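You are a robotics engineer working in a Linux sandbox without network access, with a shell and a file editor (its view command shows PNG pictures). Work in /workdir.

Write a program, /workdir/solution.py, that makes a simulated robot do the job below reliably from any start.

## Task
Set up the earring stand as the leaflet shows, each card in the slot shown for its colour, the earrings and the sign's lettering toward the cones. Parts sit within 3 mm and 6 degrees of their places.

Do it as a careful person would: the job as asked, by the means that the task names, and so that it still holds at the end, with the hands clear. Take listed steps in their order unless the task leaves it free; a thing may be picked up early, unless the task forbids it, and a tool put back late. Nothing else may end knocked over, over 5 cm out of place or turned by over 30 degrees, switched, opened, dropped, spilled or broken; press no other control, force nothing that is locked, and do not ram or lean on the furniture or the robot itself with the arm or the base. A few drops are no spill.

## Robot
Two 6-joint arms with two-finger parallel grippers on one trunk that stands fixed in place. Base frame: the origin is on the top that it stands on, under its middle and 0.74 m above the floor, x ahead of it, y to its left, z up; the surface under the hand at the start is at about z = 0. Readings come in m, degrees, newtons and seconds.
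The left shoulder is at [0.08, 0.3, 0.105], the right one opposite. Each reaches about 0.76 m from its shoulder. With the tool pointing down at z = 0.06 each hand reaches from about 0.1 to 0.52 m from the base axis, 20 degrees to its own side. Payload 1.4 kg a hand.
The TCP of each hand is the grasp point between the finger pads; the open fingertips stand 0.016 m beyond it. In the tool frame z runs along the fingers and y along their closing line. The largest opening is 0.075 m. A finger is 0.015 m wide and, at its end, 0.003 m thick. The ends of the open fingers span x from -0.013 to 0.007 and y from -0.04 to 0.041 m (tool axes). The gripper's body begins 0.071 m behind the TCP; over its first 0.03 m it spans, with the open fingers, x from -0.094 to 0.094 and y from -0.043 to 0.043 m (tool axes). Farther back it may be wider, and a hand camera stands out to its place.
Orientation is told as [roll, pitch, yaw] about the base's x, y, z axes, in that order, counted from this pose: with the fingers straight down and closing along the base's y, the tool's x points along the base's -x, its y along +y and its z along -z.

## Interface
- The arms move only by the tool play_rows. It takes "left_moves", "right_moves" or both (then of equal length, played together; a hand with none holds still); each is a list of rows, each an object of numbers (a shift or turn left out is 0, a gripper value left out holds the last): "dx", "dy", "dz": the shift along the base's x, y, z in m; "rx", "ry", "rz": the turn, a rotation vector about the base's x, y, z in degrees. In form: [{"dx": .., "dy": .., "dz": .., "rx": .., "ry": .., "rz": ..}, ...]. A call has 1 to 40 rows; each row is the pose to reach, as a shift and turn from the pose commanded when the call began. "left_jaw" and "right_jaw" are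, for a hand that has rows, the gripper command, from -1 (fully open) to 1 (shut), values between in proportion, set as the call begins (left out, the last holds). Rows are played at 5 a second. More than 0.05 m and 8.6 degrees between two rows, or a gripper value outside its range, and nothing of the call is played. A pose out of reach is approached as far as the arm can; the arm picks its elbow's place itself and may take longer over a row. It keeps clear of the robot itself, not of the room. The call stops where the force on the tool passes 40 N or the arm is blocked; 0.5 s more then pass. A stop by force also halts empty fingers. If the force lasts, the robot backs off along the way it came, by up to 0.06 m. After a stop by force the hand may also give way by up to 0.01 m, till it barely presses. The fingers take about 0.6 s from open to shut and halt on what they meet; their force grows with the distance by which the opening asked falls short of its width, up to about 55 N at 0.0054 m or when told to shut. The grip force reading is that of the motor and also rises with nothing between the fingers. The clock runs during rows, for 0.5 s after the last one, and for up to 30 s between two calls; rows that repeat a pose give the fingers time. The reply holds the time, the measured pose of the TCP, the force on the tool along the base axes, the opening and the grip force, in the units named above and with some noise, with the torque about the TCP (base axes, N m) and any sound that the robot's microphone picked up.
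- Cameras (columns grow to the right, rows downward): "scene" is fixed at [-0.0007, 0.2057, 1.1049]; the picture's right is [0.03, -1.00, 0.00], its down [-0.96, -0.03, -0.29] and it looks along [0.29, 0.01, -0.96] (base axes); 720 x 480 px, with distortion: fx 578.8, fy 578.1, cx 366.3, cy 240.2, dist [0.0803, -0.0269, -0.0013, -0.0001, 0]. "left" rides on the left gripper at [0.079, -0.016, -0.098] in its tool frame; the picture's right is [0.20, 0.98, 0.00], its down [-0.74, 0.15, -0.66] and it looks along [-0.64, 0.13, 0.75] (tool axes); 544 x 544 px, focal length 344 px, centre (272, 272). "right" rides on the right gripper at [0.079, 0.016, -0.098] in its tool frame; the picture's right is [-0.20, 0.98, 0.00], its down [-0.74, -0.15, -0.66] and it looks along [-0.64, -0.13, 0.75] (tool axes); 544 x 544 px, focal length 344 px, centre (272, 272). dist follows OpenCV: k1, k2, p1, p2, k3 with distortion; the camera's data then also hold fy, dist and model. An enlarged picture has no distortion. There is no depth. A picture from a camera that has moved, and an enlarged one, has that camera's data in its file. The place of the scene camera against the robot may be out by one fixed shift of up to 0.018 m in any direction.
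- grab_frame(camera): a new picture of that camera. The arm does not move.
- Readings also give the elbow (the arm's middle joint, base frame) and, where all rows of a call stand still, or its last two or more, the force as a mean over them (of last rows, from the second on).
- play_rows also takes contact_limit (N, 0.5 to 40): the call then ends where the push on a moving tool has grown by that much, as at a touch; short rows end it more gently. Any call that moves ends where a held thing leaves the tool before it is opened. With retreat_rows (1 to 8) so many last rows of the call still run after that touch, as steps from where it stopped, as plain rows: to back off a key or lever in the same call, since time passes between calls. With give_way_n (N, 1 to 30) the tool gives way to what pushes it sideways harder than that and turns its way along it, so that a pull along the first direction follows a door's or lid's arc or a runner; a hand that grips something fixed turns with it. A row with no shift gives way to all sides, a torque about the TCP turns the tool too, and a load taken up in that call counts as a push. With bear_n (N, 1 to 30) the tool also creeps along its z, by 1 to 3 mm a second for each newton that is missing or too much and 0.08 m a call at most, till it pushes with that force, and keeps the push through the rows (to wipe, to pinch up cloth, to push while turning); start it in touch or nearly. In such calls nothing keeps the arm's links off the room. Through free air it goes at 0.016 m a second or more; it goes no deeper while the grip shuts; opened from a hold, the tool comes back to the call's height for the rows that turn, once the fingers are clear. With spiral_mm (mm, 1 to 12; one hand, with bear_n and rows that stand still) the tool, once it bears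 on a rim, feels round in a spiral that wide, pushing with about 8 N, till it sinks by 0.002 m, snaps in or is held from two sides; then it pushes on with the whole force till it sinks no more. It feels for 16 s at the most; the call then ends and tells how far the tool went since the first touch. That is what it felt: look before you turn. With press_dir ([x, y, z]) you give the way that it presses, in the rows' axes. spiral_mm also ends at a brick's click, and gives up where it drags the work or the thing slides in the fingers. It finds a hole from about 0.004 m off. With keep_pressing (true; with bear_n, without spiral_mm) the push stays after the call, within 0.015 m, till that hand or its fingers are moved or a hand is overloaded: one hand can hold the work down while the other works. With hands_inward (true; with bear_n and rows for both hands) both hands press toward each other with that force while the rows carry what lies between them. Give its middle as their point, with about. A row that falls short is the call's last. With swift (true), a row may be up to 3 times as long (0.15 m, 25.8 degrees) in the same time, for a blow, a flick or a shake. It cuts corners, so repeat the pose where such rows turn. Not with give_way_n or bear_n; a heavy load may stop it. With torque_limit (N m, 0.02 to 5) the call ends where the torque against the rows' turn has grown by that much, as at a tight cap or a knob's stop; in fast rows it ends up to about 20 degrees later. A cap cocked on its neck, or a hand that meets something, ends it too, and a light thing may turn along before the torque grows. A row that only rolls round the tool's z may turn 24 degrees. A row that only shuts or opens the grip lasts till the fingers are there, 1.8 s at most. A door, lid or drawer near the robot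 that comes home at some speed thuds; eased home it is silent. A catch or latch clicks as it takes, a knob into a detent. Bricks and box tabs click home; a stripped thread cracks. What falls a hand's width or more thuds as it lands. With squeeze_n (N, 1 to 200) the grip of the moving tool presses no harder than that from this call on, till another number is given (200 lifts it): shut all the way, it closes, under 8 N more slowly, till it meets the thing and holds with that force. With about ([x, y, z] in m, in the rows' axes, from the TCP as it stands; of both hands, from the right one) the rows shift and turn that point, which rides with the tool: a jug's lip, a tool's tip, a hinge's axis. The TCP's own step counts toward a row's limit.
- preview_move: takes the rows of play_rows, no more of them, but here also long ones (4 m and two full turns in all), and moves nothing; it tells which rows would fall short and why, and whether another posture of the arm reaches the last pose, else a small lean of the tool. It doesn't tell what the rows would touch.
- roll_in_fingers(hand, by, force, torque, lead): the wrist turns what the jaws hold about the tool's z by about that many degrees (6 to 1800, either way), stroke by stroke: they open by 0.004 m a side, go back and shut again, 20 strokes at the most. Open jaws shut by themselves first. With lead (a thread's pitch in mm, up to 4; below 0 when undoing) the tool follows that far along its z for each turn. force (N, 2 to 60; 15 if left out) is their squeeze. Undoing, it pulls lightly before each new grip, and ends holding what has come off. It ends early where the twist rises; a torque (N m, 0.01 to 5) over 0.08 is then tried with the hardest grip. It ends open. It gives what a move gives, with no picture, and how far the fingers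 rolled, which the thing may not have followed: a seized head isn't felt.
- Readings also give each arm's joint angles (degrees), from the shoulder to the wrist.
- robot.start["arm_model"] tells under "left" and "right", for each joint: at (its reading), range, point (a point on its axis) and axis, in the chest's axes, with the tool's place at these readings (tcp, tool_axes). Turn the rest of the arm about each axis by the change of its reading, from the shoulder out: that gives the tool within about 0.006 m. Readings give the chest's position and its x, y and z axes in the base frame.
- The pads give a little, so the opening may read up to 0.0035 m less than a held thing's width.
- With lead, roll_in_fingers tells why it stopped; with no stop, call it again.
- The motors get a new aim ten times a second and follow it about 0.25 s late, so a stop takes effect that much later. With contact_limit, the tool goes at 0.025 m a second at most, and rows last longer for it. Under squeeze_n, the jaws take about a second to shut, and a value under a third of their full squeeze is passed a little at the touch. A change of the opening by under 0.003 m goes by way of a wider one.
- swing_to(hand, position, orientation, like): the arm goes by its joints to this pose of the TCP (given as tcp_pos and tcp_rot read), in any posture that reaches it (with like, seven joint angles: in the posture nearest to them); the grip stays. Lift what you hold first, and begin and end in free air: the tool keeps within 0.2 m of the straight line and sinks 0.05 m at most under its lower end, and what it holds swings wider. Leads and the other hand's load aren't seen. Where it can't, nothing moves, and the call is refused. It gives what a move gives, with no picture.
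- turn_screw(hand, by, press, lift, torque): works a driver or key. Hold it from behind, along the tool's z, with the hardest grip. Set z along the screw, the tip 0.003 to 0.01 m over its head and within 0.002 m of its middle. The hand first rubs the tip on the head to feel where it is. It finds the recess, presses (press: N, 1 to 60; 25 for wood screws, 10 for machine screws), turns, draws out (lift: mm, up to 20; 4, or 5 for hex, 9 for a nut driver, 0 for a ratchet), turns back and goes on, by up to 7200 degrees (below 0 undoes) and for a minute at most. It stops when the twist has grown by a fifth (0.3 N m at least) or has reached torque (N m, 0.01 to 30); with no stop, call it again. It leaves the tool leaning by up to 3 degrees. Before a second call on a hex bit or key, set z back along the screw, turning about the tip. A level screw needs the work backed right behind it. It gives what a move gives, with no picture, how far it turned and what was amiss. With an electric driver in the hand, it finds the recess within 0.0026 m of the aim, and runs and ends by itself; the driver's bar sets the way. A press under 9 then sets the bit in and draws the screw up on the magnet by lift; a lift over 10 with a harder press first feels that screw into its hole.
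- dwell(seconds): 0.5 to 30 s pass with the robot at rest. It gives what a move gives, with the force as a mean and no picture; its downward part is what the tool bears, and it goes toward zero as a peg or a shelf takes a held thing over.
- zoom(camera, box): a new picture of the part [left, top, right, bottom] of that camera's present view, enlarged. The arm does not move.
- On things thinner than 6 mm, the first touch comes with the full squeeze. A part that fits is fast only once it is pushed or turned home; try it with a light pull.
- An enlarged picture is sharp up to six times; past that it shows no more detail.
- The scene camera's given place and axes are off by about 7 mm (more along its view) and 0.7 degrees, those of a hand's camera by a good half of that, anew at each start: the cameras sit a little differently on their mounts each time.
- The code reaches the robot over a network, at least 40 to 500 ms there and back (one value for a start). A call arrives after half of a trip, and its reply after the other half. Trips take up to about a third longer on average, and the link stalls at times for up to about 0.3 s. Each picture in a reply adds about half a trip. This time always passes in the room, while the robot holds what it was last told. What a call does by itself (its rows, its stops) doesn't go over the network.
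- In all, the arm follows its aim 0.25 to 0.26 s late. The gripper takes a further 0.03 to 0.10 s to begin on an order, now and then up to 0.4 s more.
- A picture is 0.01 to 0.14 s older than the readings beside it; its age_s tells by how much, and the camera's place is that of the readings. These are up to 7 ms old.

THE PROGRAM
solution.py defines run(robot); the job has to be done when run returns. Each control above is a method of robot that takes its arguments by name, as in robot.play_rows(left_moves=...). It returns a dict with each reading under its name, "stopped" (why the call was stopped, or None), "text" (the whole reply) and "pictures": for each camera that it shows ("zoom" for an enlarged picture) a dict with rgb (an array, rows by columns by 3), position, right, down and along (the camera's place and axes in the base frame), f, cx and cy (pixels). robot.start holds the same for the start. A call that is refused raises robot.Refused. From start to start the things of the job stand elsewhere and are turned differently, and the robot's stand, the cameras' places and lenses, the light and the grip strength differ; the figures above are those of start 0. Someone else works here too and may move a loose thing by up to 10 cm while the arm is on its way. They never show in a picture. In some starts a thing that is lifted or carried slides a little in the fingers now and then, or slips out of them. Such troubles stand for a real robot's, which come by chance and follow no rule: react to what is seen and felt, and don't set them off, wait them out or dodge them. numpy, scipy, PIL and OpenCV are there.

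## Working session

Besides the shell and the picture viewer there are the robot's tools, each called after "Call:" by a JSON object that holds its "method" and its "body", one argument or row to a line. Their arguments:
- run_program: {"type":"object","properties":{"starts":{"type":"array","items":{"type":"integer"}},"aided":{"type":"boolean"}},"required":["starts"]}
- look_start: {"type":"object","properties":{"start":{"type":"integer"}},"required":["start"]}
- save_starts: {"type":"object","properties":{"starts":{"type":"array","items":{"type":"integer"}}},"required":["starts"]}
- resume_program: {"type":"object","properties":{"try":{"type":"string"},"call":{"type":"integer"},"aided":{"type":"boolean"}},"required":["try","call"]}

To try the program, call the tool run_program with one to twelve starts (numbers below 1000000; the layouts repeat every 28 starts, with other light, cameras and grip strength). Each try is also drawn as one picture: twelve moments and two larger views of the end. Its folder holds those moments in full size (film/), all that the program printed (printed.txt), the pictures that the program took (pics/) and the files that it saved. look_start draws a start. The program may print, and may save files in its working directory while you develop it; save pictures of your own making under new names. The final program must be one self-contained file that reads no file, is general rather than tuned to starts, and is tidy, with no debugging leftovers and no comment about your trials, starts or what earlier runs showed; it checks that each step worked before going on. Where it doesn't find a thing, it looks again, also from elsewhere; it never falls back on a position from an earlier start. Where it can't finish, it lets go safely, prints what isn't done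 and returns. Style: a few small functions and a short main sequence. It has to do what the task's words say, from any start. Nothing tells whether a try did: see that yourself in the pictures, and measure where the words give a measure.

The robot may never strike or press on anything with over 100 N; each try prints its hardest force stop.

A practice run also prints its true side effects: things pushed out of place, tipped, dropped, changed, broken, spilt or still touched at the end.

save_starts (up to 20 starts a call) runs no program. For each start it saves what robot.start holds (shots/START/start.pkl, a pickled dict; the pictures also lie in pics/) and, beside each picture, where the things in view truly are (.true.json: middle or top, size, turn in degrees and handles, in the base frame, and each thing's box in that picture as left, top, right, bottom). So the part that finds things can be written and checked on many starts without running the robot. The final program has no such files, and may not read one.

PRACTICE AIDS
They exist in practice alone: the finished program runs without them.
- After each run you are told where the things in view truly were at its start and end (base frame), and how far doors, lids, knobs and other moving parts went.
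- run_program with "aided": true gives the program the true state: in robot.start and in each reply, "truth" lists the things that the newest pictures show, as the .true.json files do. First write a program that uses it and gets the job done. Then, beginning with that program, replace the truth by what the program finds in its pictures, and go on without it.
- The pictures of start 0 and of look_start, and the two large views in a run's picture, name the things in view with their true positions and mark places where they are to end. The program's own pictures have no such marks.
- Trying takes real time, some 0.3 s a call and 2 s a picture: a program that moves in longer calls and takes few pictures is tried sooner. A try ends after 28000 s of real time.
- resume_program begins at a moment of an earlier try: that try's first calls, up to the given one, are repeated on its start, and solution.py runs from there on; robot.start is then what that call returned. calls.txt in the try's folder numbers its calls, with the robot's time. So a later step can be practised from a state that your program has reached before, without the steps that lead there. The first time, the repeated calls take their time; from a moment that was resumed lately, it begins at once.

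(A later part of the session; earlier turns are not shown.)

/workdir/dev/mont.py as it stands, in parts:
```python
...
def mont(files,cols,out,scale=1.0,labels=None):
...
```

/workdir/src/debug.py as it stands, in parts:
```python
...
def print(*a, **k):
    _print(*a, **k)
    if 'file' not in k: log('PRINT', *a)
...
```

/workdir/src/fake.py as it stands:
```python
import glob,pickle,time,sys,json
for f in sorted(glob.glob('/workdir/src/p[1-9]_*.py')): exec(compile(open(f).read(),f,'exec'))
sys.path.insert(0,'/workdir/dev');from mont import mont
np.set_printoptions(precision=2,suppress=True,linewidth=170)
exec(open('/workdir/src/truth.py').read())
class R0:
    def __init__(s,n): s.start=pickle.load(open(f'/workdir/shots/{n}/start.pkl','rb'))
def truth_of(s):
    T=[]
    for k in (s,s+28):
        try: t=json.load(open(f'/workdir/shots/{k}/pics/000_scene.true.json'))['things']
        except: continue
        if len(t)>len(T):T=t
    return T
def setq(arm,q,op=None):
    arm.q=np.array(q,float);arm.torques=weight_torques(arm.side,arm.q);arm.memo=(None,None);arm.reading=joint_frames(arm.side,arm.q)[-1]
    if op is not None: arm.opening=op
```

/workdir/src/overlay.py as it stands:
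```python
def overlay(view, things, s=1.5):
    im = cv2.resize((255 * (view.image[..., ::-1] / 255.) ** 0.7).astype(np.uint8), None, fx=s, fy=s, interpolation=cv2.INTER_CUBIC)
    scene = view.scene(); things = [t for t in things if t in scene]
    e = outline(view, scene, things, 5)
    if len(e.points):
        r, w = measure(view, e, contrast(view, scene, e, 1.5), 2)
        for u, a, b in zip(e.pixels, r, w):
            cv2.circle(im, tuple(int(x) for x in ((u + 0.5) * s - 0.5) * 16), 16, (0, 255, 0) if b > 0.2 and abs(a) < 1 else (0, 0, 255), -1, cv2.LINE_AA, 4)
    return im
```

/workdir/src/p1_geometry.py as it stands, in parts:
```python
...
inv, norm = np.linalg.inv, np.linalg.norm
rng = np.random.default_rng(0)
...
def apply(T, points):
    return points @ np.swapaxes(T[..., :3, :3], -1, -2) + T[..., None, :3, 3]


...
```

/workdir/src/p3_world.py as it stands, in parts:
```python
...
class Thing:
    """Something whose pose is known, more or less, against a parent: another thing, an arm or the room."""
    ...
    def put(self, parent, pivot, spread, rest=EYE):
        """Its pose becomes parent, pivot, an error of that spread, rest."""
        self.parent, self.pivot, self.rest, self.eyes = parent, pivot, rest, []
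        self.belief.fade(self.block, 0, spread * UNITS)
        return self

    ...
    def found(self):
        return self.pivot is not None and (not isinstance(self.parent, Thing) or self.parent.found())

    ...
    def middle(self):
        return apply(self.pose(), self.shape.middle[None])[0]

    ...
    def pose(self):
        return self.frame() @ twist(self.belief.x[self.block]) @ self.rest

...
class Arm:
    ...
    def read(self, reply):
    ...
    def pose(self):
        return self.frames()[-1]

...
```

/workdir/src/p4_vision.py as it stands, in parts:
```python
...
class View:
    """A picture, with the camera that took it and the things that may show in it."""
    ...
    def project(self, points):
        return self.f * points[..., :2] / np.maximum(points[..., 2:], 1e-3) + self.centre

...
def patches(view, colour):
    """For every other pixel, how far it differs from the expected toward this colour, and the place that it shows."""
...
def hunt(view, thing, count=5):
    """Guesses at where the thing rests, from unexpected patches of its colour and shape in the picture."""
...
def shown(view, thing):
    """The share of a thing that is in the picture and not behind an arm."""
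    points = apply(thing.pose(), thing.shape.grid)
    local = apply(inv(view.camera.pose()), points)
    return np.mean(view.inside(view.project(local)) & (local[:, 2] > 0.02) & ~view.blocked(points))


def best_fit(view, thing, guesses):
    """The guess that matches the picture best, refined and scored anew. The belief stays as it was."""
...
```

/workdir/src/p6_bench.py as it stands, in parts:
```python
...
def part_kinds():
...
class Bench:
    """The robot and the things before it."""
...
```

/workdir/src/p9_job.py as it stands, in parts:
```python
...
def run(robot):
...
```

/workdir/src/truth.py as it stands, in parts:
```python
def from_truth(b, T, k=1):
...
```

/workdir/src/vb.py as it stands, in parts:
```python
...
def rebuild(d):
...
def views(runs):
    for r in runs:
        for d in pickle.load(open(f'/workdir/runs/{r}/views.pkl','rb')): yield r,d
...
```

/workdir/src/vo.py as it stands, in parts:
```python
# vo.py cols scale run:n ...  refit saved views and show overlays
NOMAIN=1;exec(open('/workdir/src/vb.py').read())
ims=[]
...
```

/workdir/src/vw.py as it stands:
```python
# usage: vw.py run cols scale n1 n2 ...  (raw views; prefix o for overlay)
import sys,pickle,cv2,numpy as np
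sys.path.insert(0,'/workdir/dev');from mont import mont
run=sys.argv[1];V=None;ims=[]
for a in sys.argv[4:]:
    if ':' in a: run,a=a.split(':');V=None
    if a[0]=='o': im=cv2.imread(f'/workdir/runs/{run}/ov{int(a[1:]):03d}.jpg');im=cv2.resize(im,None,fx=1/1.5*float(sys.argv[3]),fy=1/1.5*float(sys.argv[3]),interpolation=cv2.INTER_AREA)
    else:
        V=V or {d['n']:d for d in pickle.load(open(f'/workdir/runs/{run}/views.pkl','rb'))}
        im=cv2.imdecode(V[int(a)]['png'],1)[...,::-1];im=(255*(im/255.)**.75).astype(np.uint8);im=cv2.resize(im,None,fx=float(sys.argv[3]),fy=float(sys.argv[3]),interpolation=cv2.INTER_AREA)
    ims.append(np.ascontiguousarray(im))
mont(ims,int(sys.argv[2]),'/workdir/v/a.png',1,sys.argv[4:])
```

Call:
{"method": "run_program", "body": {
  "starts": [0,11,7,2]
}}

```text
start 0: the program ran to its end; ended at 198 s after 55 calls; force stops 0; side effects: none; picture: runs/015_start0/film.png
truly, at the start (base frame, m): slate plinth middle [0.305, 0.239, 0.018], turned -94.0 degrees; stepped side middle [0.454, 0.626, 0.112], turned 0.0 degrees; slotted rail middle [0.116, 0.53, 0.013], turned -80.0 degrees; ring cone middle [0.363, -0.127, 0.036], turned -8.0 degrees; stepped side middle [0.455, 0.482, 0.112], turned 0.0 degrees; slotted rail middle [0.308, 0.551, 0.022], turned 110.0 degrees; ring cone middle [0.409, -0.238, 0.027], turned -119.0 degrees; red display card middle [0.408, -0.088, 0.044], turned -90.0 degrees; white display card middle [0.328, -0.144, 0.044], turned -90.0 degrees; green display card middle [0.408, 0.024, 0.044], turned -90.0 degrees; pink display card middle [0.328, -0.032, 0.044], turned -90.0 degrees; yellow display card middle [0.328, -0.088, 0.044], turned -90.0 degrees; blue display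 card middle [0.408, -0.144, 0.044], turned -90.0 degrees; orange display card middle [0.328, 0.024, 0.044], turned -90.0 degrees; black display card middle [0.408, -0.032, 0.044], turned -90.0 degrees; earring sign middle [0.385, 0.551, 0.033], turned -90.0 degrees
truly, at the end (base frame, m): slate plinth middle [0.305, 0.239, 0.018], turned -94.0 degrees; stepped side middle [0.454, 0.626, 0.112], turned 0.0 degrees; slotted rail middle [0.116, 0.53, 0.013], turned -80.0 degrees; ring cone middle [0.363, -0.127, 0.036], turned -8.0 degrees; stepped side middle [0.455, 0.482, 0.112], turned 0.0 degrees; slotted rail middle [0.308, 0.551, 0.022], turned 110.0 degrees; ring cone middle [0.409, -0.238, 0.027], turned -119.0 degrees; red display card middle [0.408, -0.088, 0.044], turned -90.0 degrees; white display card middle [0.328, -0.144, 0.044], turned -90.0 degrees; green display card middle [0.408, 0.024, 0.044], turned -90.0 degrees; pink display card middle [0.328, -0.032, 0.044], turned -90.0 degrees; yellow display card middle [0.328, -0.088, 0.044], turned -90.0 degrees; blue display card middle [0.408, -0.144, 0.044], turned -90.0 degrees; orange display card middle [0.328, 0.024, 0.044], turned -90.0 degrees; black display card middle [0.408, -0.032, 0.044], turned -90.0 degrees; earring sign middle [0.385, 0.551, 0.033], turned -90.0 degrees
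Giving up: survey only
Not done: side, side, rail, rail, cone, cone, sign, yellow card, blue card, orange card, black card, red card, white card, green card, pink card

start 11: the program ran to its end; ended at 443 s after 108 calls; force stops 0; side effects: none; picture: runs/015_start11/film.png
truly, at the start (base frame, m): slate plinth middle [0.29, 0.198, 0.018], turned -162.0 degrees; stepped side middle [0.412, 0.57, 0.112], turned -3.0 degrees; slotted rail middle [0.294, 0.615, 0.022], turned -95.0 degrees; ring cone middle [0.287, -0.284, 0.027], turned 88.0 degrees; stepped side middle [0.404, 0.427, 0.112], turned -3.0 degrees; slotted rail middle [0.046, 0.517, 0.013], turned -104.0 degrees; ring cone middle [0.173, 0.0, 0.036], turned 70.0 degrees; red display card middle [0.358, -0.138, 0.044], turned -90.0 degrees; white display card middle [0.278, -0.194, 0.044], turned -90.0 degrees; green display card middle [0.358, -0.026, 0.044], turned -90.0 degrees; pink display card middle [0.278, -0.082, 0.044], turned -90.0 degrees; yellow display card middle [0.278, -0.138, 0.044], turned -90.0 degrees; blue display card middle [0.358, -0.194, 0.044], turned -90.0 degrees; orange display card middle [0.278, -0.026, 0.044], turned -90.0 degrees; black display card middle [0.358, -0.082, 0.044], turned -90.0 degrees; earring sign middle [0.338, 0.499, 0.033], turned -93.0 degrees
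truly, at the end (base frame, m): slate plinth middle [0.29, 0.198, 0.018], turned -162.0 degrees; stepped side middle [0.412, 0.57, 0.112], turned -3.0 degrees; slotted rail middle [0.294, 0.615, 0.022], turned -95.0 degrees; ring cone middle [0.287, -0.284, 0.027], turned 88.0 degrees; stepped side middle [0.404, 0.427, 0.112], turned -3.0 degrees; slotted rail middle [0.046, 0.517, 0.013], turned -104.0 degrees; ring cone middle [0.173, 0.0, 0.036], turned 70.0 degrees; red display card middle [0.358, -0.138, 0.044], turned -90.0 degrees; white display card middle [0.278, -0.194, 0.044], turned -90.0 degrees; green display card middle [0.358, -0.026, 0.044], turned -90.0 degrees; pink display card middle [0.278, -0.082, 0.044], turned -90.0 degrees; yellow display card middle [0.278, -0.138, 0.044], turned -90.0 degrees; blue display card middle [0.358, -0.194, 0.044], turned -90.0 degrees; orange display card middle [0.278, -0.026, 0.044], turned -90.0 degrees; black display card middle [0.358, -0.082, 0.044], turned -90.0 degrees; earring sign middle [0.338, 0.499, 0.033], turned -93.0 degrees
Giving up: survey only
Not done: side, side, rail, rail, cone, cone, sign, yellow card, blue card, orange card, black card, red card, white card, green card, pink card

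start 7: the program ran to its end; ended at 232 s after 65 calls; force stops 0; side effects: none; picture: runs/015_start7/film.png
truly, at the start (base frame, m): slate plinth middle [0.234, 0.039, 0.018], turned -150.0 degrees; stepped side middle [0.447, 0.43, 0.112], turned 0.0 degrees; slotted rail middle [0.309, 0.355, 0.022], turned -90.0 degrees; ring cone middle [0.37, -0.371, 0.036], turned 52.0 degrees; stepped side middle [0.447, 0.286, 0.112], turned 0.0 degrees; slotted rail middle [0.192, 0.387, 0.02], turned -108.0 degrees; ring cone middle [0.471, 0.042, 0.027], turned 145.0 degrees; red display card middle [0.408, -0.288, 0.044], turned -90.0 degrees; white display card middle [0.328, -0.344, 0.044], turned -90.0 degrees; green display card middle [0.408, -0.176, 0.044], turned -90.0 degrees; pink display card middle [0.328, -0.232, 0.044], turned -90.0 degrees; yellow display card middle [0.328, -0.288, 0.044], turned -90.0 degrees; blue display card middle [0.408, -0.344, 0.044], turned -90.0 degrees; orange display card middle [0.328, -0.176, 0.044], turned -90.0 degrees; black display card middle [0.408, -0.232, 0.044], turned -90.0 degrees; earring sign middle [0.377, 0.355, 0.033], turned -90.0 degrees
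truly, at the end (base frame, m): slate plinth middle [0.234, 0.039, 0.018], turned -150.0 degrees; stepped side middle [0.447, 0.43, 0.112], turned 0.0 degrees; slotted rail middle [0.309, 0.355, 0.022], turned -90.0 degrees; ring cone middle [0.37, -0.371, 0.036], turned 52.0 degrees; stepped side middle [0.447, 0.286, 0.112], turned 0.0 degrees; slotted rail middle [0.192, 0.387, 0.02], turned -108.0 degrees; ring cone middle [0.471, 0.042, 0.027], turned 145.0 degrees; red display card middle [0.408, -0.288, 0.044], turned -90.0 degrees; white display card middle [0.328, -0.344, 0.044], turned -90.0 degrees; green display card middle [0.408, -0.176, 0.044], turned -90.0 degrees; pink display card middle [0.328, -0.232, 0.044], turned -90.0 degrees; yellow display card middle [0.328, -0.288, 0.044], turned -90.0 degrees; blue display card middle [0.408, -0.344, 0.044], turned -90.0 degrees; orange display card middle [0.328, -0.176, 0.044], turned -90.0 degrees; black display card middle [0.408, -0.232, 0.044], turned -90.0 degrees; earring sign middle [0.377, 0.355, 0.033], turned -90.0 degrees
Giving up: survey only
Not done: side, side, rail, rail, cone, cone, sign, yellow card, blue card, orange card, black card, red card, white card, green card, pink card

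start 2: the program ran to its end; ended at 294 s after 85 calls; force stops 0; side effects: none; picture: runs/015_start2/film.png
truly, at the start (base frame, m): slate plinth middle [0.282, 0.216, 0.018], turned 18.0 degrees; stepped side middle [0.452, 0.616, 0.112], turned -4.0 degrees; slotted rail middle [0.284, 0.581, 0.022], turned 84.0 degrees; ring cone middle [0.144, -0.158, 0.01], turned 54.0 degrees; stepped side middle [0.442, 0.472, 0.112], turned -4.0 degrees; slotted rail middle [0.242, 0.556, 0.022], turned -94.0 degrees; ring cone middle [0.134, -0.015, 0.027], turned 54.0 degrees; red display card middle [0.408, -0.088, 0.044], turned -90.0 degrees; white display card middle [0.328, -0.144, 0.044], turned -90.0 degrees; green display card middle [0.408, 0.024, 0.044], turned -90.0 degrees; pink display card middle [0.328, -0.032, 0.044], turned -90.0 degrees; yellow display card middle [0.328, -0.088, 0.044], turned -90.0 degrees; blue display card middle [0.408, -0.144, 0.044], turned -90.0 degrees; orange display card middle [0.328, 0.024, 0.044], turned -90.0 degrees; black display card middle [0.408, -0.032, 0.044], turned -90.0 degrees; earring sign middle [0.377, 0.546, 0.033], turned -94.0 degrees
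truly, at the end (base frame, m): slate plinth middle [0.282, 0.216, 0.018], turned 18.0 degrees; stepped side middle [0.452, 0.616, 0.112], turned -4.0 degrees; slotted rail middle [0.284, 0.581, 0.022], turned 84.0 degrees; ring cone middle [0.144, -0.158, 0.01], turned 54.0 degrees; stepped side middle [0.442, 0.472, 0.112], turned -4.0 degrees; slotted rail middle [0.242, 0.556, 0.022], turned -94.0 degrees; ring cone middle [0.134, -0.015, 0.027], turned 54.0 degrees; red display card middle [0.408, -0.088, 0.044], turned -90.0 degrees; white display card middle [0.328, -0.144, 0.044], turned -90.0 degrees; green display card middle [0.408, 0.024, 0.044], turned -90.0 degrees; yellow display card middle [0.328, -0.088, 0.044], turned -90.0 degrees; blue display card middle [0.408, -0.144, 0.044], turned -90.0 degrees; orange display card middle [0.328, 0.024, 0.044], turned -90.0 degrees; black display card middle [0.408, -0.032, 0.044], turned -90.0 degrees; earring sign middle [0.377, 0.546, 0.033], turned -94.0 degrees; card board middle [0.339, -0.06, 0.012], turned -90.0 degrees
Giving up: survey only
Not done: side, side, rail, rail, cone, cone, sign, yellow card, blue card, orange card, black card, red card, white card, green card, pink card
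```

```bash
cd /workdir/runs; for s in 0 11; do echo "== $s"; grep -v -E '^\[[0-9|]*\]      (l|r) ' 015_start$s/log.txt | cut -c1-170; done
```

```text
== 0
[6|22|4]   ov1 scene  
[6|26|8]    spot plinth 0.71 [319.3 233.7  19.3] yaw -94 up 1.00
[6|33|10]    spot part board 0.84 [355.8 558.   14.8] yaw -89 up 1.00
[6|39|14]    spot card board 0.79 [358.4 -65.9  12.8] yaw -89 up 1.00
[6|46|17]    spot leaflet 0.84 [596.4 225.6 129.4] yaw -92 up 1.00
[8|65|20]   ov2 left *plin69 part91 
[8|65|20]    inspected plinth True [315.2 238.3  19.4] yaw -94 up 1.00
[10|79|22]   ov3 left plin91 *part98 
[10|79|22]    inspected part board True [351.9 550.2  14.9] yaw -89 up 1.00
[12|91|24]   ov4 left plin100 *card98 
[12|91|24]    inspected card board True [351.5 -61.8  12.8] yaw -89 up 1.00
[15|106|27]   ov5 left part100 *leaf82 
[15|106|27]    inspected leaflet True [590.2 233.5 129.4] yaw -92 up 1.00
[18|119|28]   ov6 right card93 
[20|128|29]   ov7 right plin94 card96 part78 
[22|134|30]   ov8 right plin100 card69 part56 
[24|143|31]   ov9 right plin100 card99 part24 
[26|155|33]   ov10 right plin90 card99 
[28|167|35]   ov11 right card96 
[29|168|36]   ov12 right card98 *yell100 *blue97 *oran100 *blac100 *red 100 *whit71 *gree100 *pink98 
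[29|168|36] CARDS ['orange', 'pink', 'yellow', 'white', 'green', 'black', 'red', 'blue']
[32|182|37]   ov13 left part98 
[34|190|38]   ov14 left plin100 card90 part89 
[36|196|39]   ov15 left plin95 part46 
[38|204|40]   ov16 left plin68 part93 
[39|207|41]   ov17 scene plin100 part73 *side92 *side98 *sign98 
[42|219|42]   ov18 scene plin98 card94 part89 side92 side91 sign96 oran100 blac100 gree100 pink78 
[42|223|46]    spot rail 1.00 [311.2 551.6  22.6] yaw -69 up 1.00
[42|227|50]    spot rail 1.00 [119.1 529.8  13.6] yaw 101 up 1.00
[44|245|52]   ov19 left plin89 part97 side99 side100 *rail91 rail97 sign97 
[44|245|52]    inspected rail True [311.4 551.6  22.3] yaw -69 up 1.00
[46|255|54]   ov20 left part96 rail98 *rail98 sign100 
[46|255|54]    inspected rail True [118.9 529.4  15.1] yaw 101 up 1.00
[49|269|54]   ov21 scene plin89 card96 yell94 oran100 whit77 pink88 
[49|273|58]    spot cone 0.38 
[49|277|62]    spot cone 0.39 
[50|285|62]   ov22 scene card100 yell100 blue100 oran100 blac100 red 94 whit82 gree93 pink100 
[50|288|66]    spot cone 0.90 [ 415.8 -239.5   26.7] yaw -146 up 1.00
[50|292|69]    spot cone 0.44 
[52|304|71]   ov23 right card100 *cone94 blue100 
[52|304|71]    inspected cone True [ 415.5 -239.7   27.1] yaw -146 up 1.00
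[54|310|71]   ov24 scene plin99 card98 cone93 yell83 blue100 oran94 blac100 red 95 whit94 gree94 pink94 
[54|314|75]    spot cone 0.94 [ 368.4 -128.9   35.7] yaw -109 up 1.00
[56|329|78]   ov25 left card90 cone95 *cone79 yell53 blue99 red 100 whit92 
[56|329|78]    inspected cone True [ 368.8 -128.9   35.5] yaw -109 up 1.00
[56|329|78] FOUND plinth [309.8 238.4  19.4] yaw -94 up 1.00
[56|329|78] FOUND rail [311.4 551.4  21.8] yaw -69 up 1.00
[56|329|78] FOUND rail [118.9 529.   15.2] yaw 101 up 1.00
[56|329|78] FOUND cone [ 415.3 -240.    27. ] yaw -146 up 1.00
[56|329|78] FOUND cone [ 368.8 -128.9   35.5] yaw -109 up 1.00
[56|329|78] SURVEYED
[56|329|78] PRINT Giving up: survey only
[56|329|78] PRINT Not done: side, side, rail, rail, cone, cone, sign, yellow card, blue card, orange card, black card, red card, white card, green card, pink card
== 11
[6|24|5]   ov1 scene  
[6|31|7]    spot plinth 0.31 
[6|36|10]    spot part board 0.73 [289.6 -78.9  14.8] yaw -90 up 1.00
[6|40|13]    spot card board 0.47 
[6|47|16]    spot leaflet 0.28 
[8|69|19]   ov2 right *part58 
[10|81|22]   ov3 right *part54 
[10|81|22]    inspected part board False [289.6 -78.9  14.8] yaw -90 up 1.00
[12|91|22]   ov4 scene  
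[12|94|25]    spot plinth 0.22 
[12|97|28]    spot part board 0.69 [299.8 529.   14.8] yaw -93 up 1.00
[12|100|31]    spot card board 0.66 [290.8 -90.2  12.8] yaw -90 up 1.00
[12|103|34]    spot leaflet 0.29 
[14|125|37]   ov5 left *part100 
[14|125|37]    inspected part board True [296.9 509.5  14.8] yaw -94 up 1.00
[16|136|39]   ov6 right *card86 
[16|136|39]    inspected card board True [ 289.7 -107.8   12.8] yaw -90 up 1.00
[19|153|39]   ov7 scene card86 part88 
[19|159|43]    spot plinth 0.12 
[19|162|46]    spot leaflet 0.10 
[21|179|48]   ov8 left card75 
[21|183|51]    spot plinth 0.65 [286.9 203.5  19.4] yaw -162 up 1.00
[21|184|53]    spot leaflet 0.00 
[23|197|55]   ov9 left *plin79 card51 part96 
[23|197|55]    inspected plinth True [285.1 203.3  19.4] yaw -162 up 1.00
[26|212|57]   ov10 left plin36 part82 
[26|214|59]    spot leaflet 0.00 
[28|226|60]   ov11 right card79 
[28|228|62]    spot leaflet 0.00 
[31|243|62]   ov12 scene card93 
[31|247|66]    spot leaflet 0.82 [552.  204.8 129.4] yaw -90 up 1.00
[33|260|68]   ov13 left plin38 part78 *leaf72 
[33|260|68]    inspected leaflet True [552.5 204.6 129.3] yaw -89 up 1.00
[37|280|69]   ov14 right plin99 card88 
[40|293|71]   ov15 right plin87 card93 part86 
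[42|299|71]   ov16 right plin97 card87 part97 
[44|307|72]   ov17 right plin100 card83 
[46|315|74]   ov18 right card89 
[48|324|76]   ov19 right plin95 card95 
[49|328|78]   ov20 right plin96 card96 *yell52 *blue98 *oran77 *blac100 *red 100 *whit100 *gree98 *pink79 
[49|328|78] CARDS ['orange', 'white', 'yellow', 'pink', 'green', 'black', 'red', 'blue']
[52|342|78]   ov21 left part80 
[54|350|79]   ov22 left plin87 card31 part90 oran92 
[56|355|80]   ov23 left plin74 part87 
[58|364|81]   ov24 left plin88 part63 
[59|367|82]   ov25 scene *side99 *sign100 
[62|380|83]   ov26 scene card92 part100 side99 oran75 blac100 whit100 gree100 
[62|383|86]    spot rail 0.84 [292.2 631.6  12.1] yaw -94 up 1.00
[62|387|90]    spot rail 0.46 
[64|407|93]   ov27 left part92 side78 *rail78 sign100 
[64|407|93]    inspected rail True [291.  625.   19.4] yaw -94 up 1.00
[66|415|93]   ov28 scene card88 rail84 blue100 oran67 blac100 red 91 whit100 gree100 pink100 
[66|418|96]    spot rail 0.50 
[68|428|97]   ov29 scene card91 blue100 oran80 blac100 red 100 whit75 gree100 pink100 
[68|432|100]    spot rail 0.57 
[70|446|102]   ov30 left plin3 part90 rail100 sign100 
[70|448|104]    spot rail 0.65 [300.9 622.3  22.6] yaw -94 up 1.00
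[72|464|107]   ov31 left part88 side97 rail98 *rail66 sign98 
[72|464|107]    inspected rail True [299.2 630.9  16. ] yaw -94 up 1.00
[74|477|108]   ov32 scene card68 pink100 
[74|481|112]    spot cone 0.68 [ 291.9 -281.2   27.2] yaw -137 up 1.00
[74|485|115]    spot cone 0.42 
[76|501|117]   ov33 right card88 *cone84 blue94 pink93 
[76|501|117]    inspected cone True [ 290.3 -280.4   27.4] yaw -137 up 1.00
[78|508|118]   ov34 scene card100 blue100 blac100 red 100 whit85 gree100 pink100 
[78|512|122]    spot cone 0.55 
[79|519|122]   ov35 scene card93 blue99 oran79 blac100 red 100 whit100 gree100 
[79|523|126]    spot cone 0.46 
[80|529|126]   ov36 scene card83 blue100 oran79 blac100 red 100 whit92 gree100 pink100 
[80|533|130]    spot cone 0.28 
[82|543|131]   ov37 scene card94 
[82|547|134]    spot cone 0.49 
[84|555|135]   ov38 scene part70 
[84|558|138]    spot cone 0.42 
[86|568|138]   ov39 scene part100 rail67 rail0 
[86|572|142]    spot cone 0.62 [ 66.6 631.5   9.5] yaw -1 up -0.24
[89|586|144]   ov40 left *cone43 
[91|595|146]   ov41 left part61 rail98 *cone25 
[91|595|146]    inspected cone False [ 66.8 631.5   9.5] yaw -1 up -0.24
[93|606|147]   ov42 scene part100 side99 rail86 rail8 
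[93|609|150]    spot cone 0.21 
[95|626|152]   ov43 left card70 cone92 blue100 pink88 
[95|629|154]    spot cone 0.45 
[97|642|157]   ov44 right card82 cone84 blue100 
[97|645|159]    spot cone 0.17 
[99|658|160]   ov45 left card93 blac100 red 79 gree99 
[99|661|163]    spot cone 0.66 [ 668.9 -357.9    8.9] yaw 78 up -0.27
[101|674|166]   ov46 right *cone5 
[101|674|166]    inspected cone False [ 668.9 -357.9    8.9] yaw 78 up -0.27
[104|688|167]   ov47 left plin100 card69 cone98 blue98 oran0 blac95 red 85 whit100 gree100 pink34 
[104|691|170]    spot cone 0.36 
[107|706|171]   ov48 left plin100 part93 sign94 
[107|709|174]    spot cone 0.69 [467.1 291.7  28.4] yaw -8 up -0.24
[109|720|176]   ov49 left plin98 part83 *cone74 sign29 
[109|720|176]    inspected cone True [476.1 292.4  28.1] yaw -13 up -0.24
[109|720|176] FOUND plinth [289.2 203.5  19.4] yaw -162 up 1.00
[109|720|176] FOUND rail [289.6 624.7  22.6] yaw -94 up 1.00
[109|720|176] FOUND rail [301.9 630.8  16.1] yaw -95 up 1.00
[109|720|176] FOUND cone [ 290.7 -280.8   26.5] yaw -136 up 1.00
[109|720|176] FOUND cone [476.1 292.4  28.1] yaw -13 up -0.24
[109|720|176] SURVEYED
[109|720|176] PRINT Giving up: survey only
[109|720|176] PRINT Not done: side, side, rail, rail, cone, cone, sign, yellow card, blue card, orange card, black card, red card, white card, green card, pink card
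```

```bash
cd /workdir/src; for s in 7 2; do echo "== $s"; grep -E 'spot|inspected|CARDS|FOUND' ../runs/015_start$s/log.txt | cut -c1-100 | sed 's/yaw//; s/ up / /'; done; python vw.py 015_start11 4 0.72 1 7 19 26 34 39 o31 o49
```

```text
== 7
[6|28|7]    spot plinth 0.46 
[6|33|10]    spot part board 0.89 [321.4 351.3  14.8]  -89 1.00
[6|40|13]    spot card board 0.68 [ 325.9 -261.9   12.9]  -179 1.00
[6|48|16]    spot leaflet 0.46 
[8|66|18]    inspected part board True [335.2 349.6  14.8]  -90 1.00
[12|95|25]    inspected card board False [ 334.9 -266.4   12.9]  -180 1.00
[15|113|29]    spot plinth 0.77 [230.5  33.6  19.4]  -151 1.00
[15|115|31]    spot card board 0.00 
[15|118|34]    spot leaflet 0.67 [600.6  43.2 129.3]  -90 1.00
[17|134|35]    inspected plinth True [232.4  34.2  19.4]  -151 1.00
[19|142|37]    inspected leaflet True [594.1  33.4 129.4]  -90 1.00
[21|155|40]    spot card board 0.81 [ 338.3 -263.3   12.8]  -90 1.00
[23|171|42]    inspected card board True [ 338.9 -262.3   12.8]  -90 1.00
[37|219|51] CARDS ['orange', 'pink', 'yellow', 'white', 'green', 'black', 'red', 'blue']
[50|281|60]    spot rail 1.00 [311.2 354.1  20.7]  90 1.00
[50|284|63]    spot rail 0.92 [193.8 392.5  13.5]  -108 1.00
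[53|301|65]    inspected rail True [310.  352.2  22.7]  90 1.00
[55|310|68]    inspected rail True [194.2 384.   20.8]  -108 0.99
[58|329|72]    spot cone 0.89 [ 368.2 -375.3   35.6]  -23 1.00
[58|332|75]    spot cone 0.46 
[60|346|77]    inspected cone True [ 368.  -375.4   36.2]  -23 1.00
[62|356|80]    spot cone 0.55 
[64|371|85]    spot cone 0.98 [471.6  37.2  26.9]  -114 1.00
[66|385|87]    inspected cone True [471.3  36.5  27.1]  -114 1.00
[66|385|87] FOUND plinth [235.   36.3  19.4]  -151 1.00
[66|385|87] FOUND rail [311.4 351.4  23. ]  90 1.00
[66|385|87] FOUND rail [194.4 384.   20.7]  -108 0.99
[66|385|87] FOUND cone [ 367.9 -375.7   36.4]  -23 1.00
[66|385|87] FOUND cone [471.3  36.5  27.1]  -114 1.00
== 2
[6|26|8]    spot plinth 1.00 [293.3 200.3  19.3]  17 1.00
[6|33|10]    spot part board 0.86 [346.2 539.9  14.8]  -95 1.00
[6|39|13]    spot card board 0.99 [344.1 -78.5  12.8]  -90 1.00
[6|48|17]    spot leaflet 0.75 [612.6 203.7 129.4]  -90 1.00
[8|68|19]    inspected plinth True [297.8 211.5  19.3]  18 1.00
[11|85|21]    inspected part board True [355.  544.3  14.8]  -95 1.00
[14|97|23]    inspected card board True [346.1 -65.8  12.8]  -91 1.00
[17|111|25]    inspected leaflet True [595.7 217.3 129.4]  -91 1.00
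[32|171|34] CARDS ['orange', 'pink', 'yellow', 'white', 'green', 'black', 'red', 'blue']
[48|237|44]    spot rail 0.99 [253.  550.8  21.6]  -95 1.00
[48|241|48]    spot rail 0.98 [295.9 575.4  21.9]  -97 1.00
[50|261|51]    inspected rail True [251.8 550.5  24.4]  -95 1.00
[52|271|53]    inspected rail True [295.2 575.7  22.8]  -97 1.00
[56|288|57]    spot cone 0.89 [139.4 -19.6  26.9]  65 1.00
[56|291|59]    spot cone 0.15 
[58|305|61]    inspected cone True [139.5 -19.7  26.9]  65 1.00
[60|317|64]    spot cone 0.23 
[61|326|68]    spot cone 0.63 [523.7 116.6  30.2]  -172 -0.25
[65|350|72]    inspected cone False [523.8 116.7  30.2]  -172 -0.25
[67|363|76]    spot cone 0.31 
[69|376|81]    spot cone 0.63 [525.1 306.3  36.1]  -19 -0.26
[71|390|83]    inspected cone False [525.1 306.4  36.1]  -19 -0.26
[73|403|87]    spot cone 0.34 
[75|415|91]    spot cone 0.59 
[76|426|96]    spot cone 0.65 [526.1 291.3  65.7]  -179 1.00
[81|455|100]    inspected cone False [526.1 291.3  65.7]  -179 1.00
[84|472|105]    spot cone 0.98 [ 146.1 -164.9    8.6]  -95 -0.25
[86|485|107]    inspected cone True [ 146.6 -164.7   10.9]  -95 -0.25
[86|485|107] FOUND plinth [288.7 209.7  19.4]  17 1.00
[86|485|107] FOUND rail [251.8 549.5  23.5]  -95 1.00
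[86|485|107] FOUND rail [295.2 574.1  23.1]  -97 1.00
[86|485|107] FOUND cone [138.6 -20.3  27.2]  65 1.00
[86|485|107] FOUND cone [ 146.6 -164.7   10.9]  -95 -0.25
```

View /workdir/v/a.png

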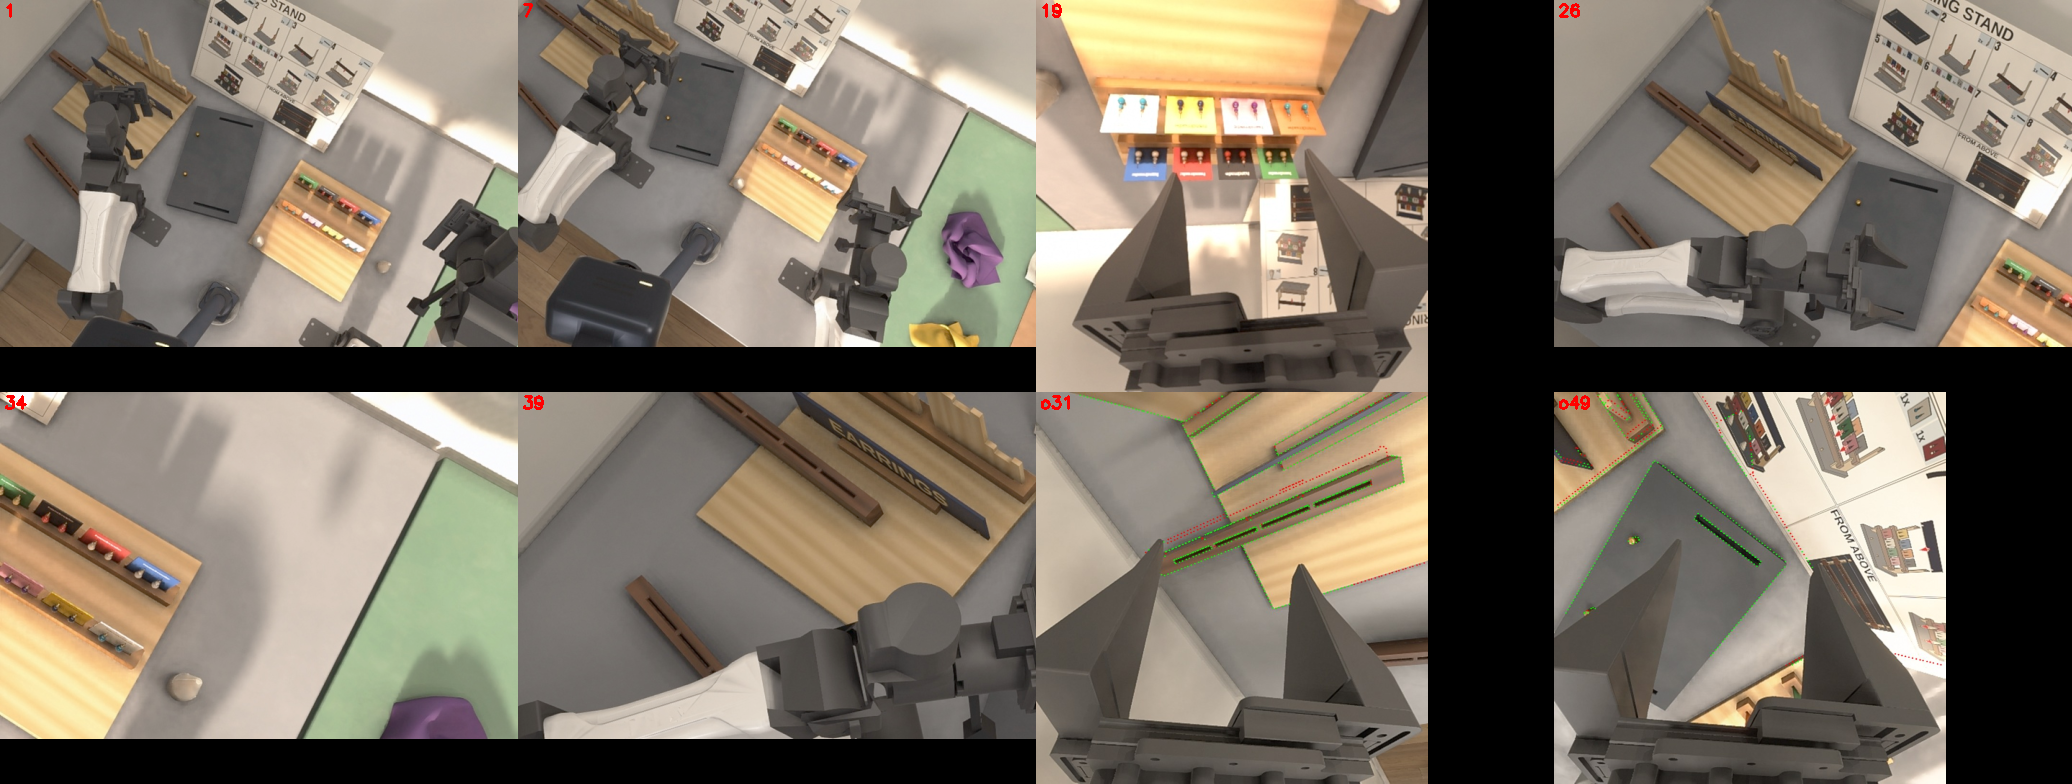

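```bash
cd /workdir/src; cat > hb.py <<'E'
# hunt benchmark on saved views: hb.py big|rail|cone run...
NOMAIN=1;exec(open('/workdir/src/vb.py').read())
KINDS=part_kinds();part_kinds=lambda:KINDS
random_postures=lambda n:rng.uniform(-50,50,(min(n,100),6))
which=sys.argv[1];rows=[]
for r in sys.argv[2:]:
    s=int(r.split('t')[-1]);bt=Bench(R0(s%28));from_truth(bt,truth_of(s%28));V=[d for _,d in views([r])]
    for d in V:
        w=rebuild(d);b=Bench(R0(s%28));b.camera.put(None,d['T'],np.zeros(6));b.camera.parent=None
        class Cam: belief=b.belief;parent=w.camera.parent;pose=staticmethod(b.camera.pose);motion=staticmethod(b.camera.motion)
        v=View(dict(rgb=w.image,f=w.f,cx=w.centre[0]+.5,cy=w.centre[1]+.5),Cam,b.things+[Thing(b.belief,'finger',t.shape).put(None,t.pose(),np.zeros(6)) for t in w.things if t.name=='finger'],w.arms)
        have={n:T for n,T,p in d['things']};big=[b.plinth,b.part_board,b.card_board,b.leaflet]
        if which=='big':
            if d['cam']!='scene' or d['f']>900: continue
            todo=big
        else:
            if not all(t.name in have for t in big) or d['n']<12: continue
            for t in big+list(b.cards.values()): t.put(None,have[t.name],np.zeros(6))
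            if which=='cone':
                for t,T in zip(b.rails,[T for n,T,p in d['things'] if n=='rail']): t.put(None,T,np.zeros(6))
            todo=[getattr(b,which+'s')[0]]
        for t in todo:
            tr=[u for u in bt.things if u.name==t.name and u.found()];sh=[shown(v,u) for u in tr]
            if which!='big' and max(sh)<.5 and d['n']%3: continue
            t0=time.time();G=hunt(v,t);res=[0]*len(tr);hs=[0]*len(tr);fs=(0,0)
            for g in G:
                f=best_fit(v,t,[g])
                if f.pose is None: continue
                m=apply(f.pose,t.shape.middle[None])[0];ok=False
                for i,u in enumerate(tr):
                    U=u.pose();good=norm(m-u.middle())<(.04 if which=='big' else .025) and (abs(U[2,2]-f.pose[2,2])<.3 if which=='cone' else (abs if which=='rail' else float)(U[:3,0]@f.pose[:3,0])>.97)
                    if good: res[i]=max(res[i],f.score);hs[i]=max(hs[i],g.score);ok=True
                if not ok: fs=max(fs,(f.score,g.score))
            rows.append((r,d['n'],d['cam'],t.name,sh,res,hs,fs,time.time()-t0))
pickle.dump(rows,open('/tmp/hb_%s.pkl'%which,'wb'))
for name in sorted({x[3] for x in rows}):
  for cam in ('scene','hand'):
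    X=[x for x in rows if x[3]==name and (x[2]=='scene')==(cam=='scene')]
    if not X: continue
    T=[(x[5][i],x[6][i],x[0][-2:]+':%d'%x[1]) for x in X for i in range(len(x[4])) if x[4][i]>.8]
    print(name,cam,'n',len(T),'found %.2f'%np.mean([t[0]>.6 for t in T]),'>.8 %.2f'%np.mean([t[0]>.8 for t in T]),'t %.1f'%np.mean([x[8] for x in X]),'miss',' '.join('%s(%.0f/%.0f)'%(t[2],t[0]*100,t[1]*100) for t in T if t[0]<=.6)[:400])
    print('    false',' '.join('%s:%d(%.0f/%.0f)'%(x[0][-2:],x[1],x[7][0]*100,x[7][1]*100) for x in sorted(X,key=lambda x:-x[7][0])[:7]))
E
export OMP_NUM_THREADS=1; R=$(cd ../runs; ls -d 015_*); (python hb.py big $R > /tmp/h1.txt 2>&1; python hb.py rail $R > /tmp/h2.txt 2>&1) & python hb.py cone $R > /tmp/h3.txt 2>&1; wait; cat /tmp/h[123].txt
```

```text
card board scene n 9 found 0.78 >.8 0.44 t 2.8 miss 11:4(58/49) 11:29(44/72)
    false t7:1(68/92) t2:1(64/101) t7:8(63/100) t0:18(62/58) 11:12(58/64) t7:5(55/88) 11:28(54/46)
leaflet scene n 9 found 0.22 >.8 0.00 t 2.8 miss 11:1(0/0) 11:4(0/0) 11:12(0/0) 11:26(32/56) t7:1(39/50) t7:5(47/80) t7:8(44/65)
    false t0:18(47/68) t2:1(41/77) 11:7(40/49) t7:5(36/71) 11:26(35/55) 11:12(35/56) 11:28(35/52)
part board scene n 7 found 0.71 >.8 0.71 t 2.7 miss t0:1(57/95) 11:26(0/0)
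    false 11:12(78/89) 11:1(73/52) 11:4(66/46) 11:29(65/89) 11:28(65/71) 11:7(62/60) t7:8(62/91)
plinth scene n 9 found 0.33 >.8 0.22 t 2.8 miss 11:1(0/0) 11:4(0/0) 11:7(0/0) 11:12(0/0) 11:28(0/0) 11:29(0/0)
    false t0:18(78/102) t2:1(77/111) t7:8(66/90) t7:5(61/85) t0:1(48/115) t7:1(46/76) 11:26(42/37)
rail scene n 15 found 0.93 >.8 0.87 t 3.3 miss 11:39(0/0)
    false t0:17(80/75) 11:25(78/96) t7:21(66/91) t7:22(65/95) t2:30(56/50) 11:36(55/39) t7:27(48/37)
rail hand n 25 found 0.76 >.8 0.68 t 2.7 miss t0:14(0/0) t0:15(0/0) t0:16(0/0) 11:21(0/0) 11:30(0/0) t7:23(0/0)
    false 11:30(93/107) 11:31(87/78) t7:20(83/77) t7:23(78/79) t2:16(76/61) t7:17(75/91) t0:16(74/105)
cone scene n 22 found 0.55 >.8 0.32 t 3.4 miss t0:22(0/0) 11:28(0/0) 11:29(0/0) 11:29(0/0) 11:32(0/0) 11:36(0/0) 11:38(0/0) t2:18(0/0) t2:21(0/0) t2:27(0/0)
    false t2:18(77/75) t7:22(67/84) t7:27(65/117) 11:28(62/85) t2:24(61/58) t7:25(60/121) t7:21(59/112)
cone hand n 43 found 0.40 >.8 0.33 t 2.6 miss t0:12(0/0) t0:25(0/0) t0:25(55/101) 11:14(0/0) 11:17(0/0) 11:18(0/0) 11:22(0/0) 11:45(0/0) 11:47(0/0) 11:49(0/0) t2:12(0/0) t2:14(0/0) t2:34(0/0) t2:34(0/0) t7:12(0/0) t7:13(0/0) t7:14(0/0) t7:14(0/0) t7:15(0/0) t7:16(0/0) t7:17(0/0) t7:18(0/0) t7:18(0/0) t7:20(0/0) t7:24(0/0) t7:29(0/0)
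    false 11:45(84/74) 11:33(75/94) t7:14(73/92) t0:25(73/88) t7:13(70/100) t2:14(70/94) t2:35(69/96)
```

```bash
cd /workdir/src; python - <<'E'
s=open('hb.py').read()
a=s.index("which=sys.argv");b=s.index("        for t in todo:")
s=s[:a]+'''def case(r,d,which):
    s=int(r.split('t')[-1]);bt=Bench(R0(s%28));from_truth(bt,truth_of(s%28))
    w=rebuild(d);b=Bench(R0(s%28));b.camera.put(None,d['T'],np.zeros(6));b.camera.parent=None
    class Cam: belief=b.belief;parent=w.camera.parent;pose=staticmethod(b.camera.pose);motion=staticmethod(b.camera.motion)
    v=View(dict(rgb=w.image,f=w.f,cx=w.centre[0]+.5,cy=w.centre[1]+.5),Cam,b.things+[Thing(b.belief,'finger',t.shape).put(None,t.pose(),np.zeros(6)) for t in w.things if t.name=='finger'],w.arms)
    have={n:T for n,T,p in d['things']};big=[b.plinth,b.part_board,b.card_board,b.leaflet]
    if which=='big': return v,bt,big*(d['cam']=='scene' and d['f']<900)
    if not all(t.name in have for t in big) or d['n']<12: return v,bt,[]
    for t in big+list(b.cards.values()): t.put(None,have[t.name],np.zeros(6))
    if which=='cone':
        for t,T in zip(b.rails,[T for n,T,p in d['things'] if n=='rail']): t.put(None,T,np.zeros(6))
    return v,bt,[getattr(b,which+'s')[0]]
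if 'NOHB' in globals(): sys.argv=['','none']
which=sys.argv[1];rows=[]
for r in sys.argv[2:]:
    for _,d in views([r]):
        v,bt,todo=case(r,d,which)
'''+s[b:]
open('hb.py','w').write(s)
E
cat > hv.py <<'E'
# hv.py which[:index] run:n ... show share maps and guesses
import sys;A=sys.argv[1:];NOHB=1;exec(open('/workdir/src/hb.py').read())
ims=[]
for a in A[1:]:
    r,n=a.split(':');d=[d for _,d in views([r]) if d['n']==int(n)][0];v,bt,todo=case(r,d,A[0].split(':')[0]);t=todo[int((A[0]+':0').split(':')[1])]
    sh=patches(v,t.shape.colour)[0].reshape((v.size[1]+1)//2,-1);im=(255*(v.image[::2,::2,::-1]/255)**.7).astype(np.uint8).copy()
    G=hunt(v,t)
    for g in G:
        p=v.project(apply(inv(v.camera.pose())@g.pose,t.shape.corners))/2;cv2.polylines(im,[cv2.convexHull(p.astype(np.int32))],True,(0,0,255),1)
    print(a,[(round(g.score,2),round(best_fit(v,t,[g]).score,2)) for g in G])
    ims.append(np.hstack([im,np.repeat((128+sh[...,None]*85).clip(0,255).astype(np.uint8),3,2)]))
mont(ims,3,'/workdir/v/a.png',1,A[1:])
E
export OMP_NUM_THREADS=1; python hv.py cone 015_start0:22 015_start11:{29,32,36} 015_start2:{21,27} 015_start7:{14,18} 015_start11:45
```

```text
015_start0:22 [(np.float64(0.8), np.float64(0.89)), (np.float64(0.66), np.float64(0.36)), (np.float64(0.64), 0), (np.float64(0.55), np.float64(0.2)), (np.float64(0.55), np.float64(0.05))]
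015_start11:29 [(np.float64(0.74), np.float64(0.29)), (np.float64(0.72), np.float64(0.23)), (np.float64(0.72), np.float64(0.29)), (np.float64(0.69), np.float64(0.61)), (np.float64(0.69), np.float64(0.54))]
015_start11:32 [(np.float64(0.7), np.float64(0.33)), (np.float64(0.62), np.float64(0.67)), (np.float64(0.6), np.float64(0.24)), (np.float64(0.59), np.float64(0.15)), (np.float64(0.58), np.float64(0.25))]
015_start11:36 [(np.float64(0.79), np.float64(0.26)), (np.float64(0.75), np.float64(0.16)), (np.float64(0.75), np.float64(0.98)), (np.float64(0.72), np.float64(0.14)), (np.float64(0.71), np.float64(0.12))]
015_start2:21 [(np.float64(0.81), np.float64(0.86)), (np.float64(0.49), np.float64(0.32)), (np.float64(0.48), np.float64(0.19)), (np.float64(0.47), np.float64(0.34)), (np.float64(0.47), np.float64(0.33))]
015_start2:27 [(np.float64(0.93), np.float64(0.95)), (np.float64(0.55), np.float64(0.23)), (np.float64(0.54), np.float64(0.14)), (np.float64(0.54), np.float64(0.3)), (np.float64(0.54), np.float64(0.37))]
015_start7:14 [(np.float64(1.02), np.float64(0.57)), (np.float64(0.97), np.float64(0.43)), (np.float64(0.92), np.float64(0.75)), (np.float64(0.84), np.float64(0.64)), (np.float64(0.81), np.float64(0.7))]
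015_start7:18 [(np.float64(0.98), 0), (np.float64(0.89), np.float64(0.31)), (np.float64(0.86), 0), (np.float64(0.84), 0), (np.float64(0.81), np.float64(0.51))]
015_start11:45 [(np.float64(0.79), 0), (np.float64(0.74), np.float64(0.28)), (np.float64(0.72), 0), (np.float64(0.71), 0), (np.float64(0.68), np.float64(0.31))]
```

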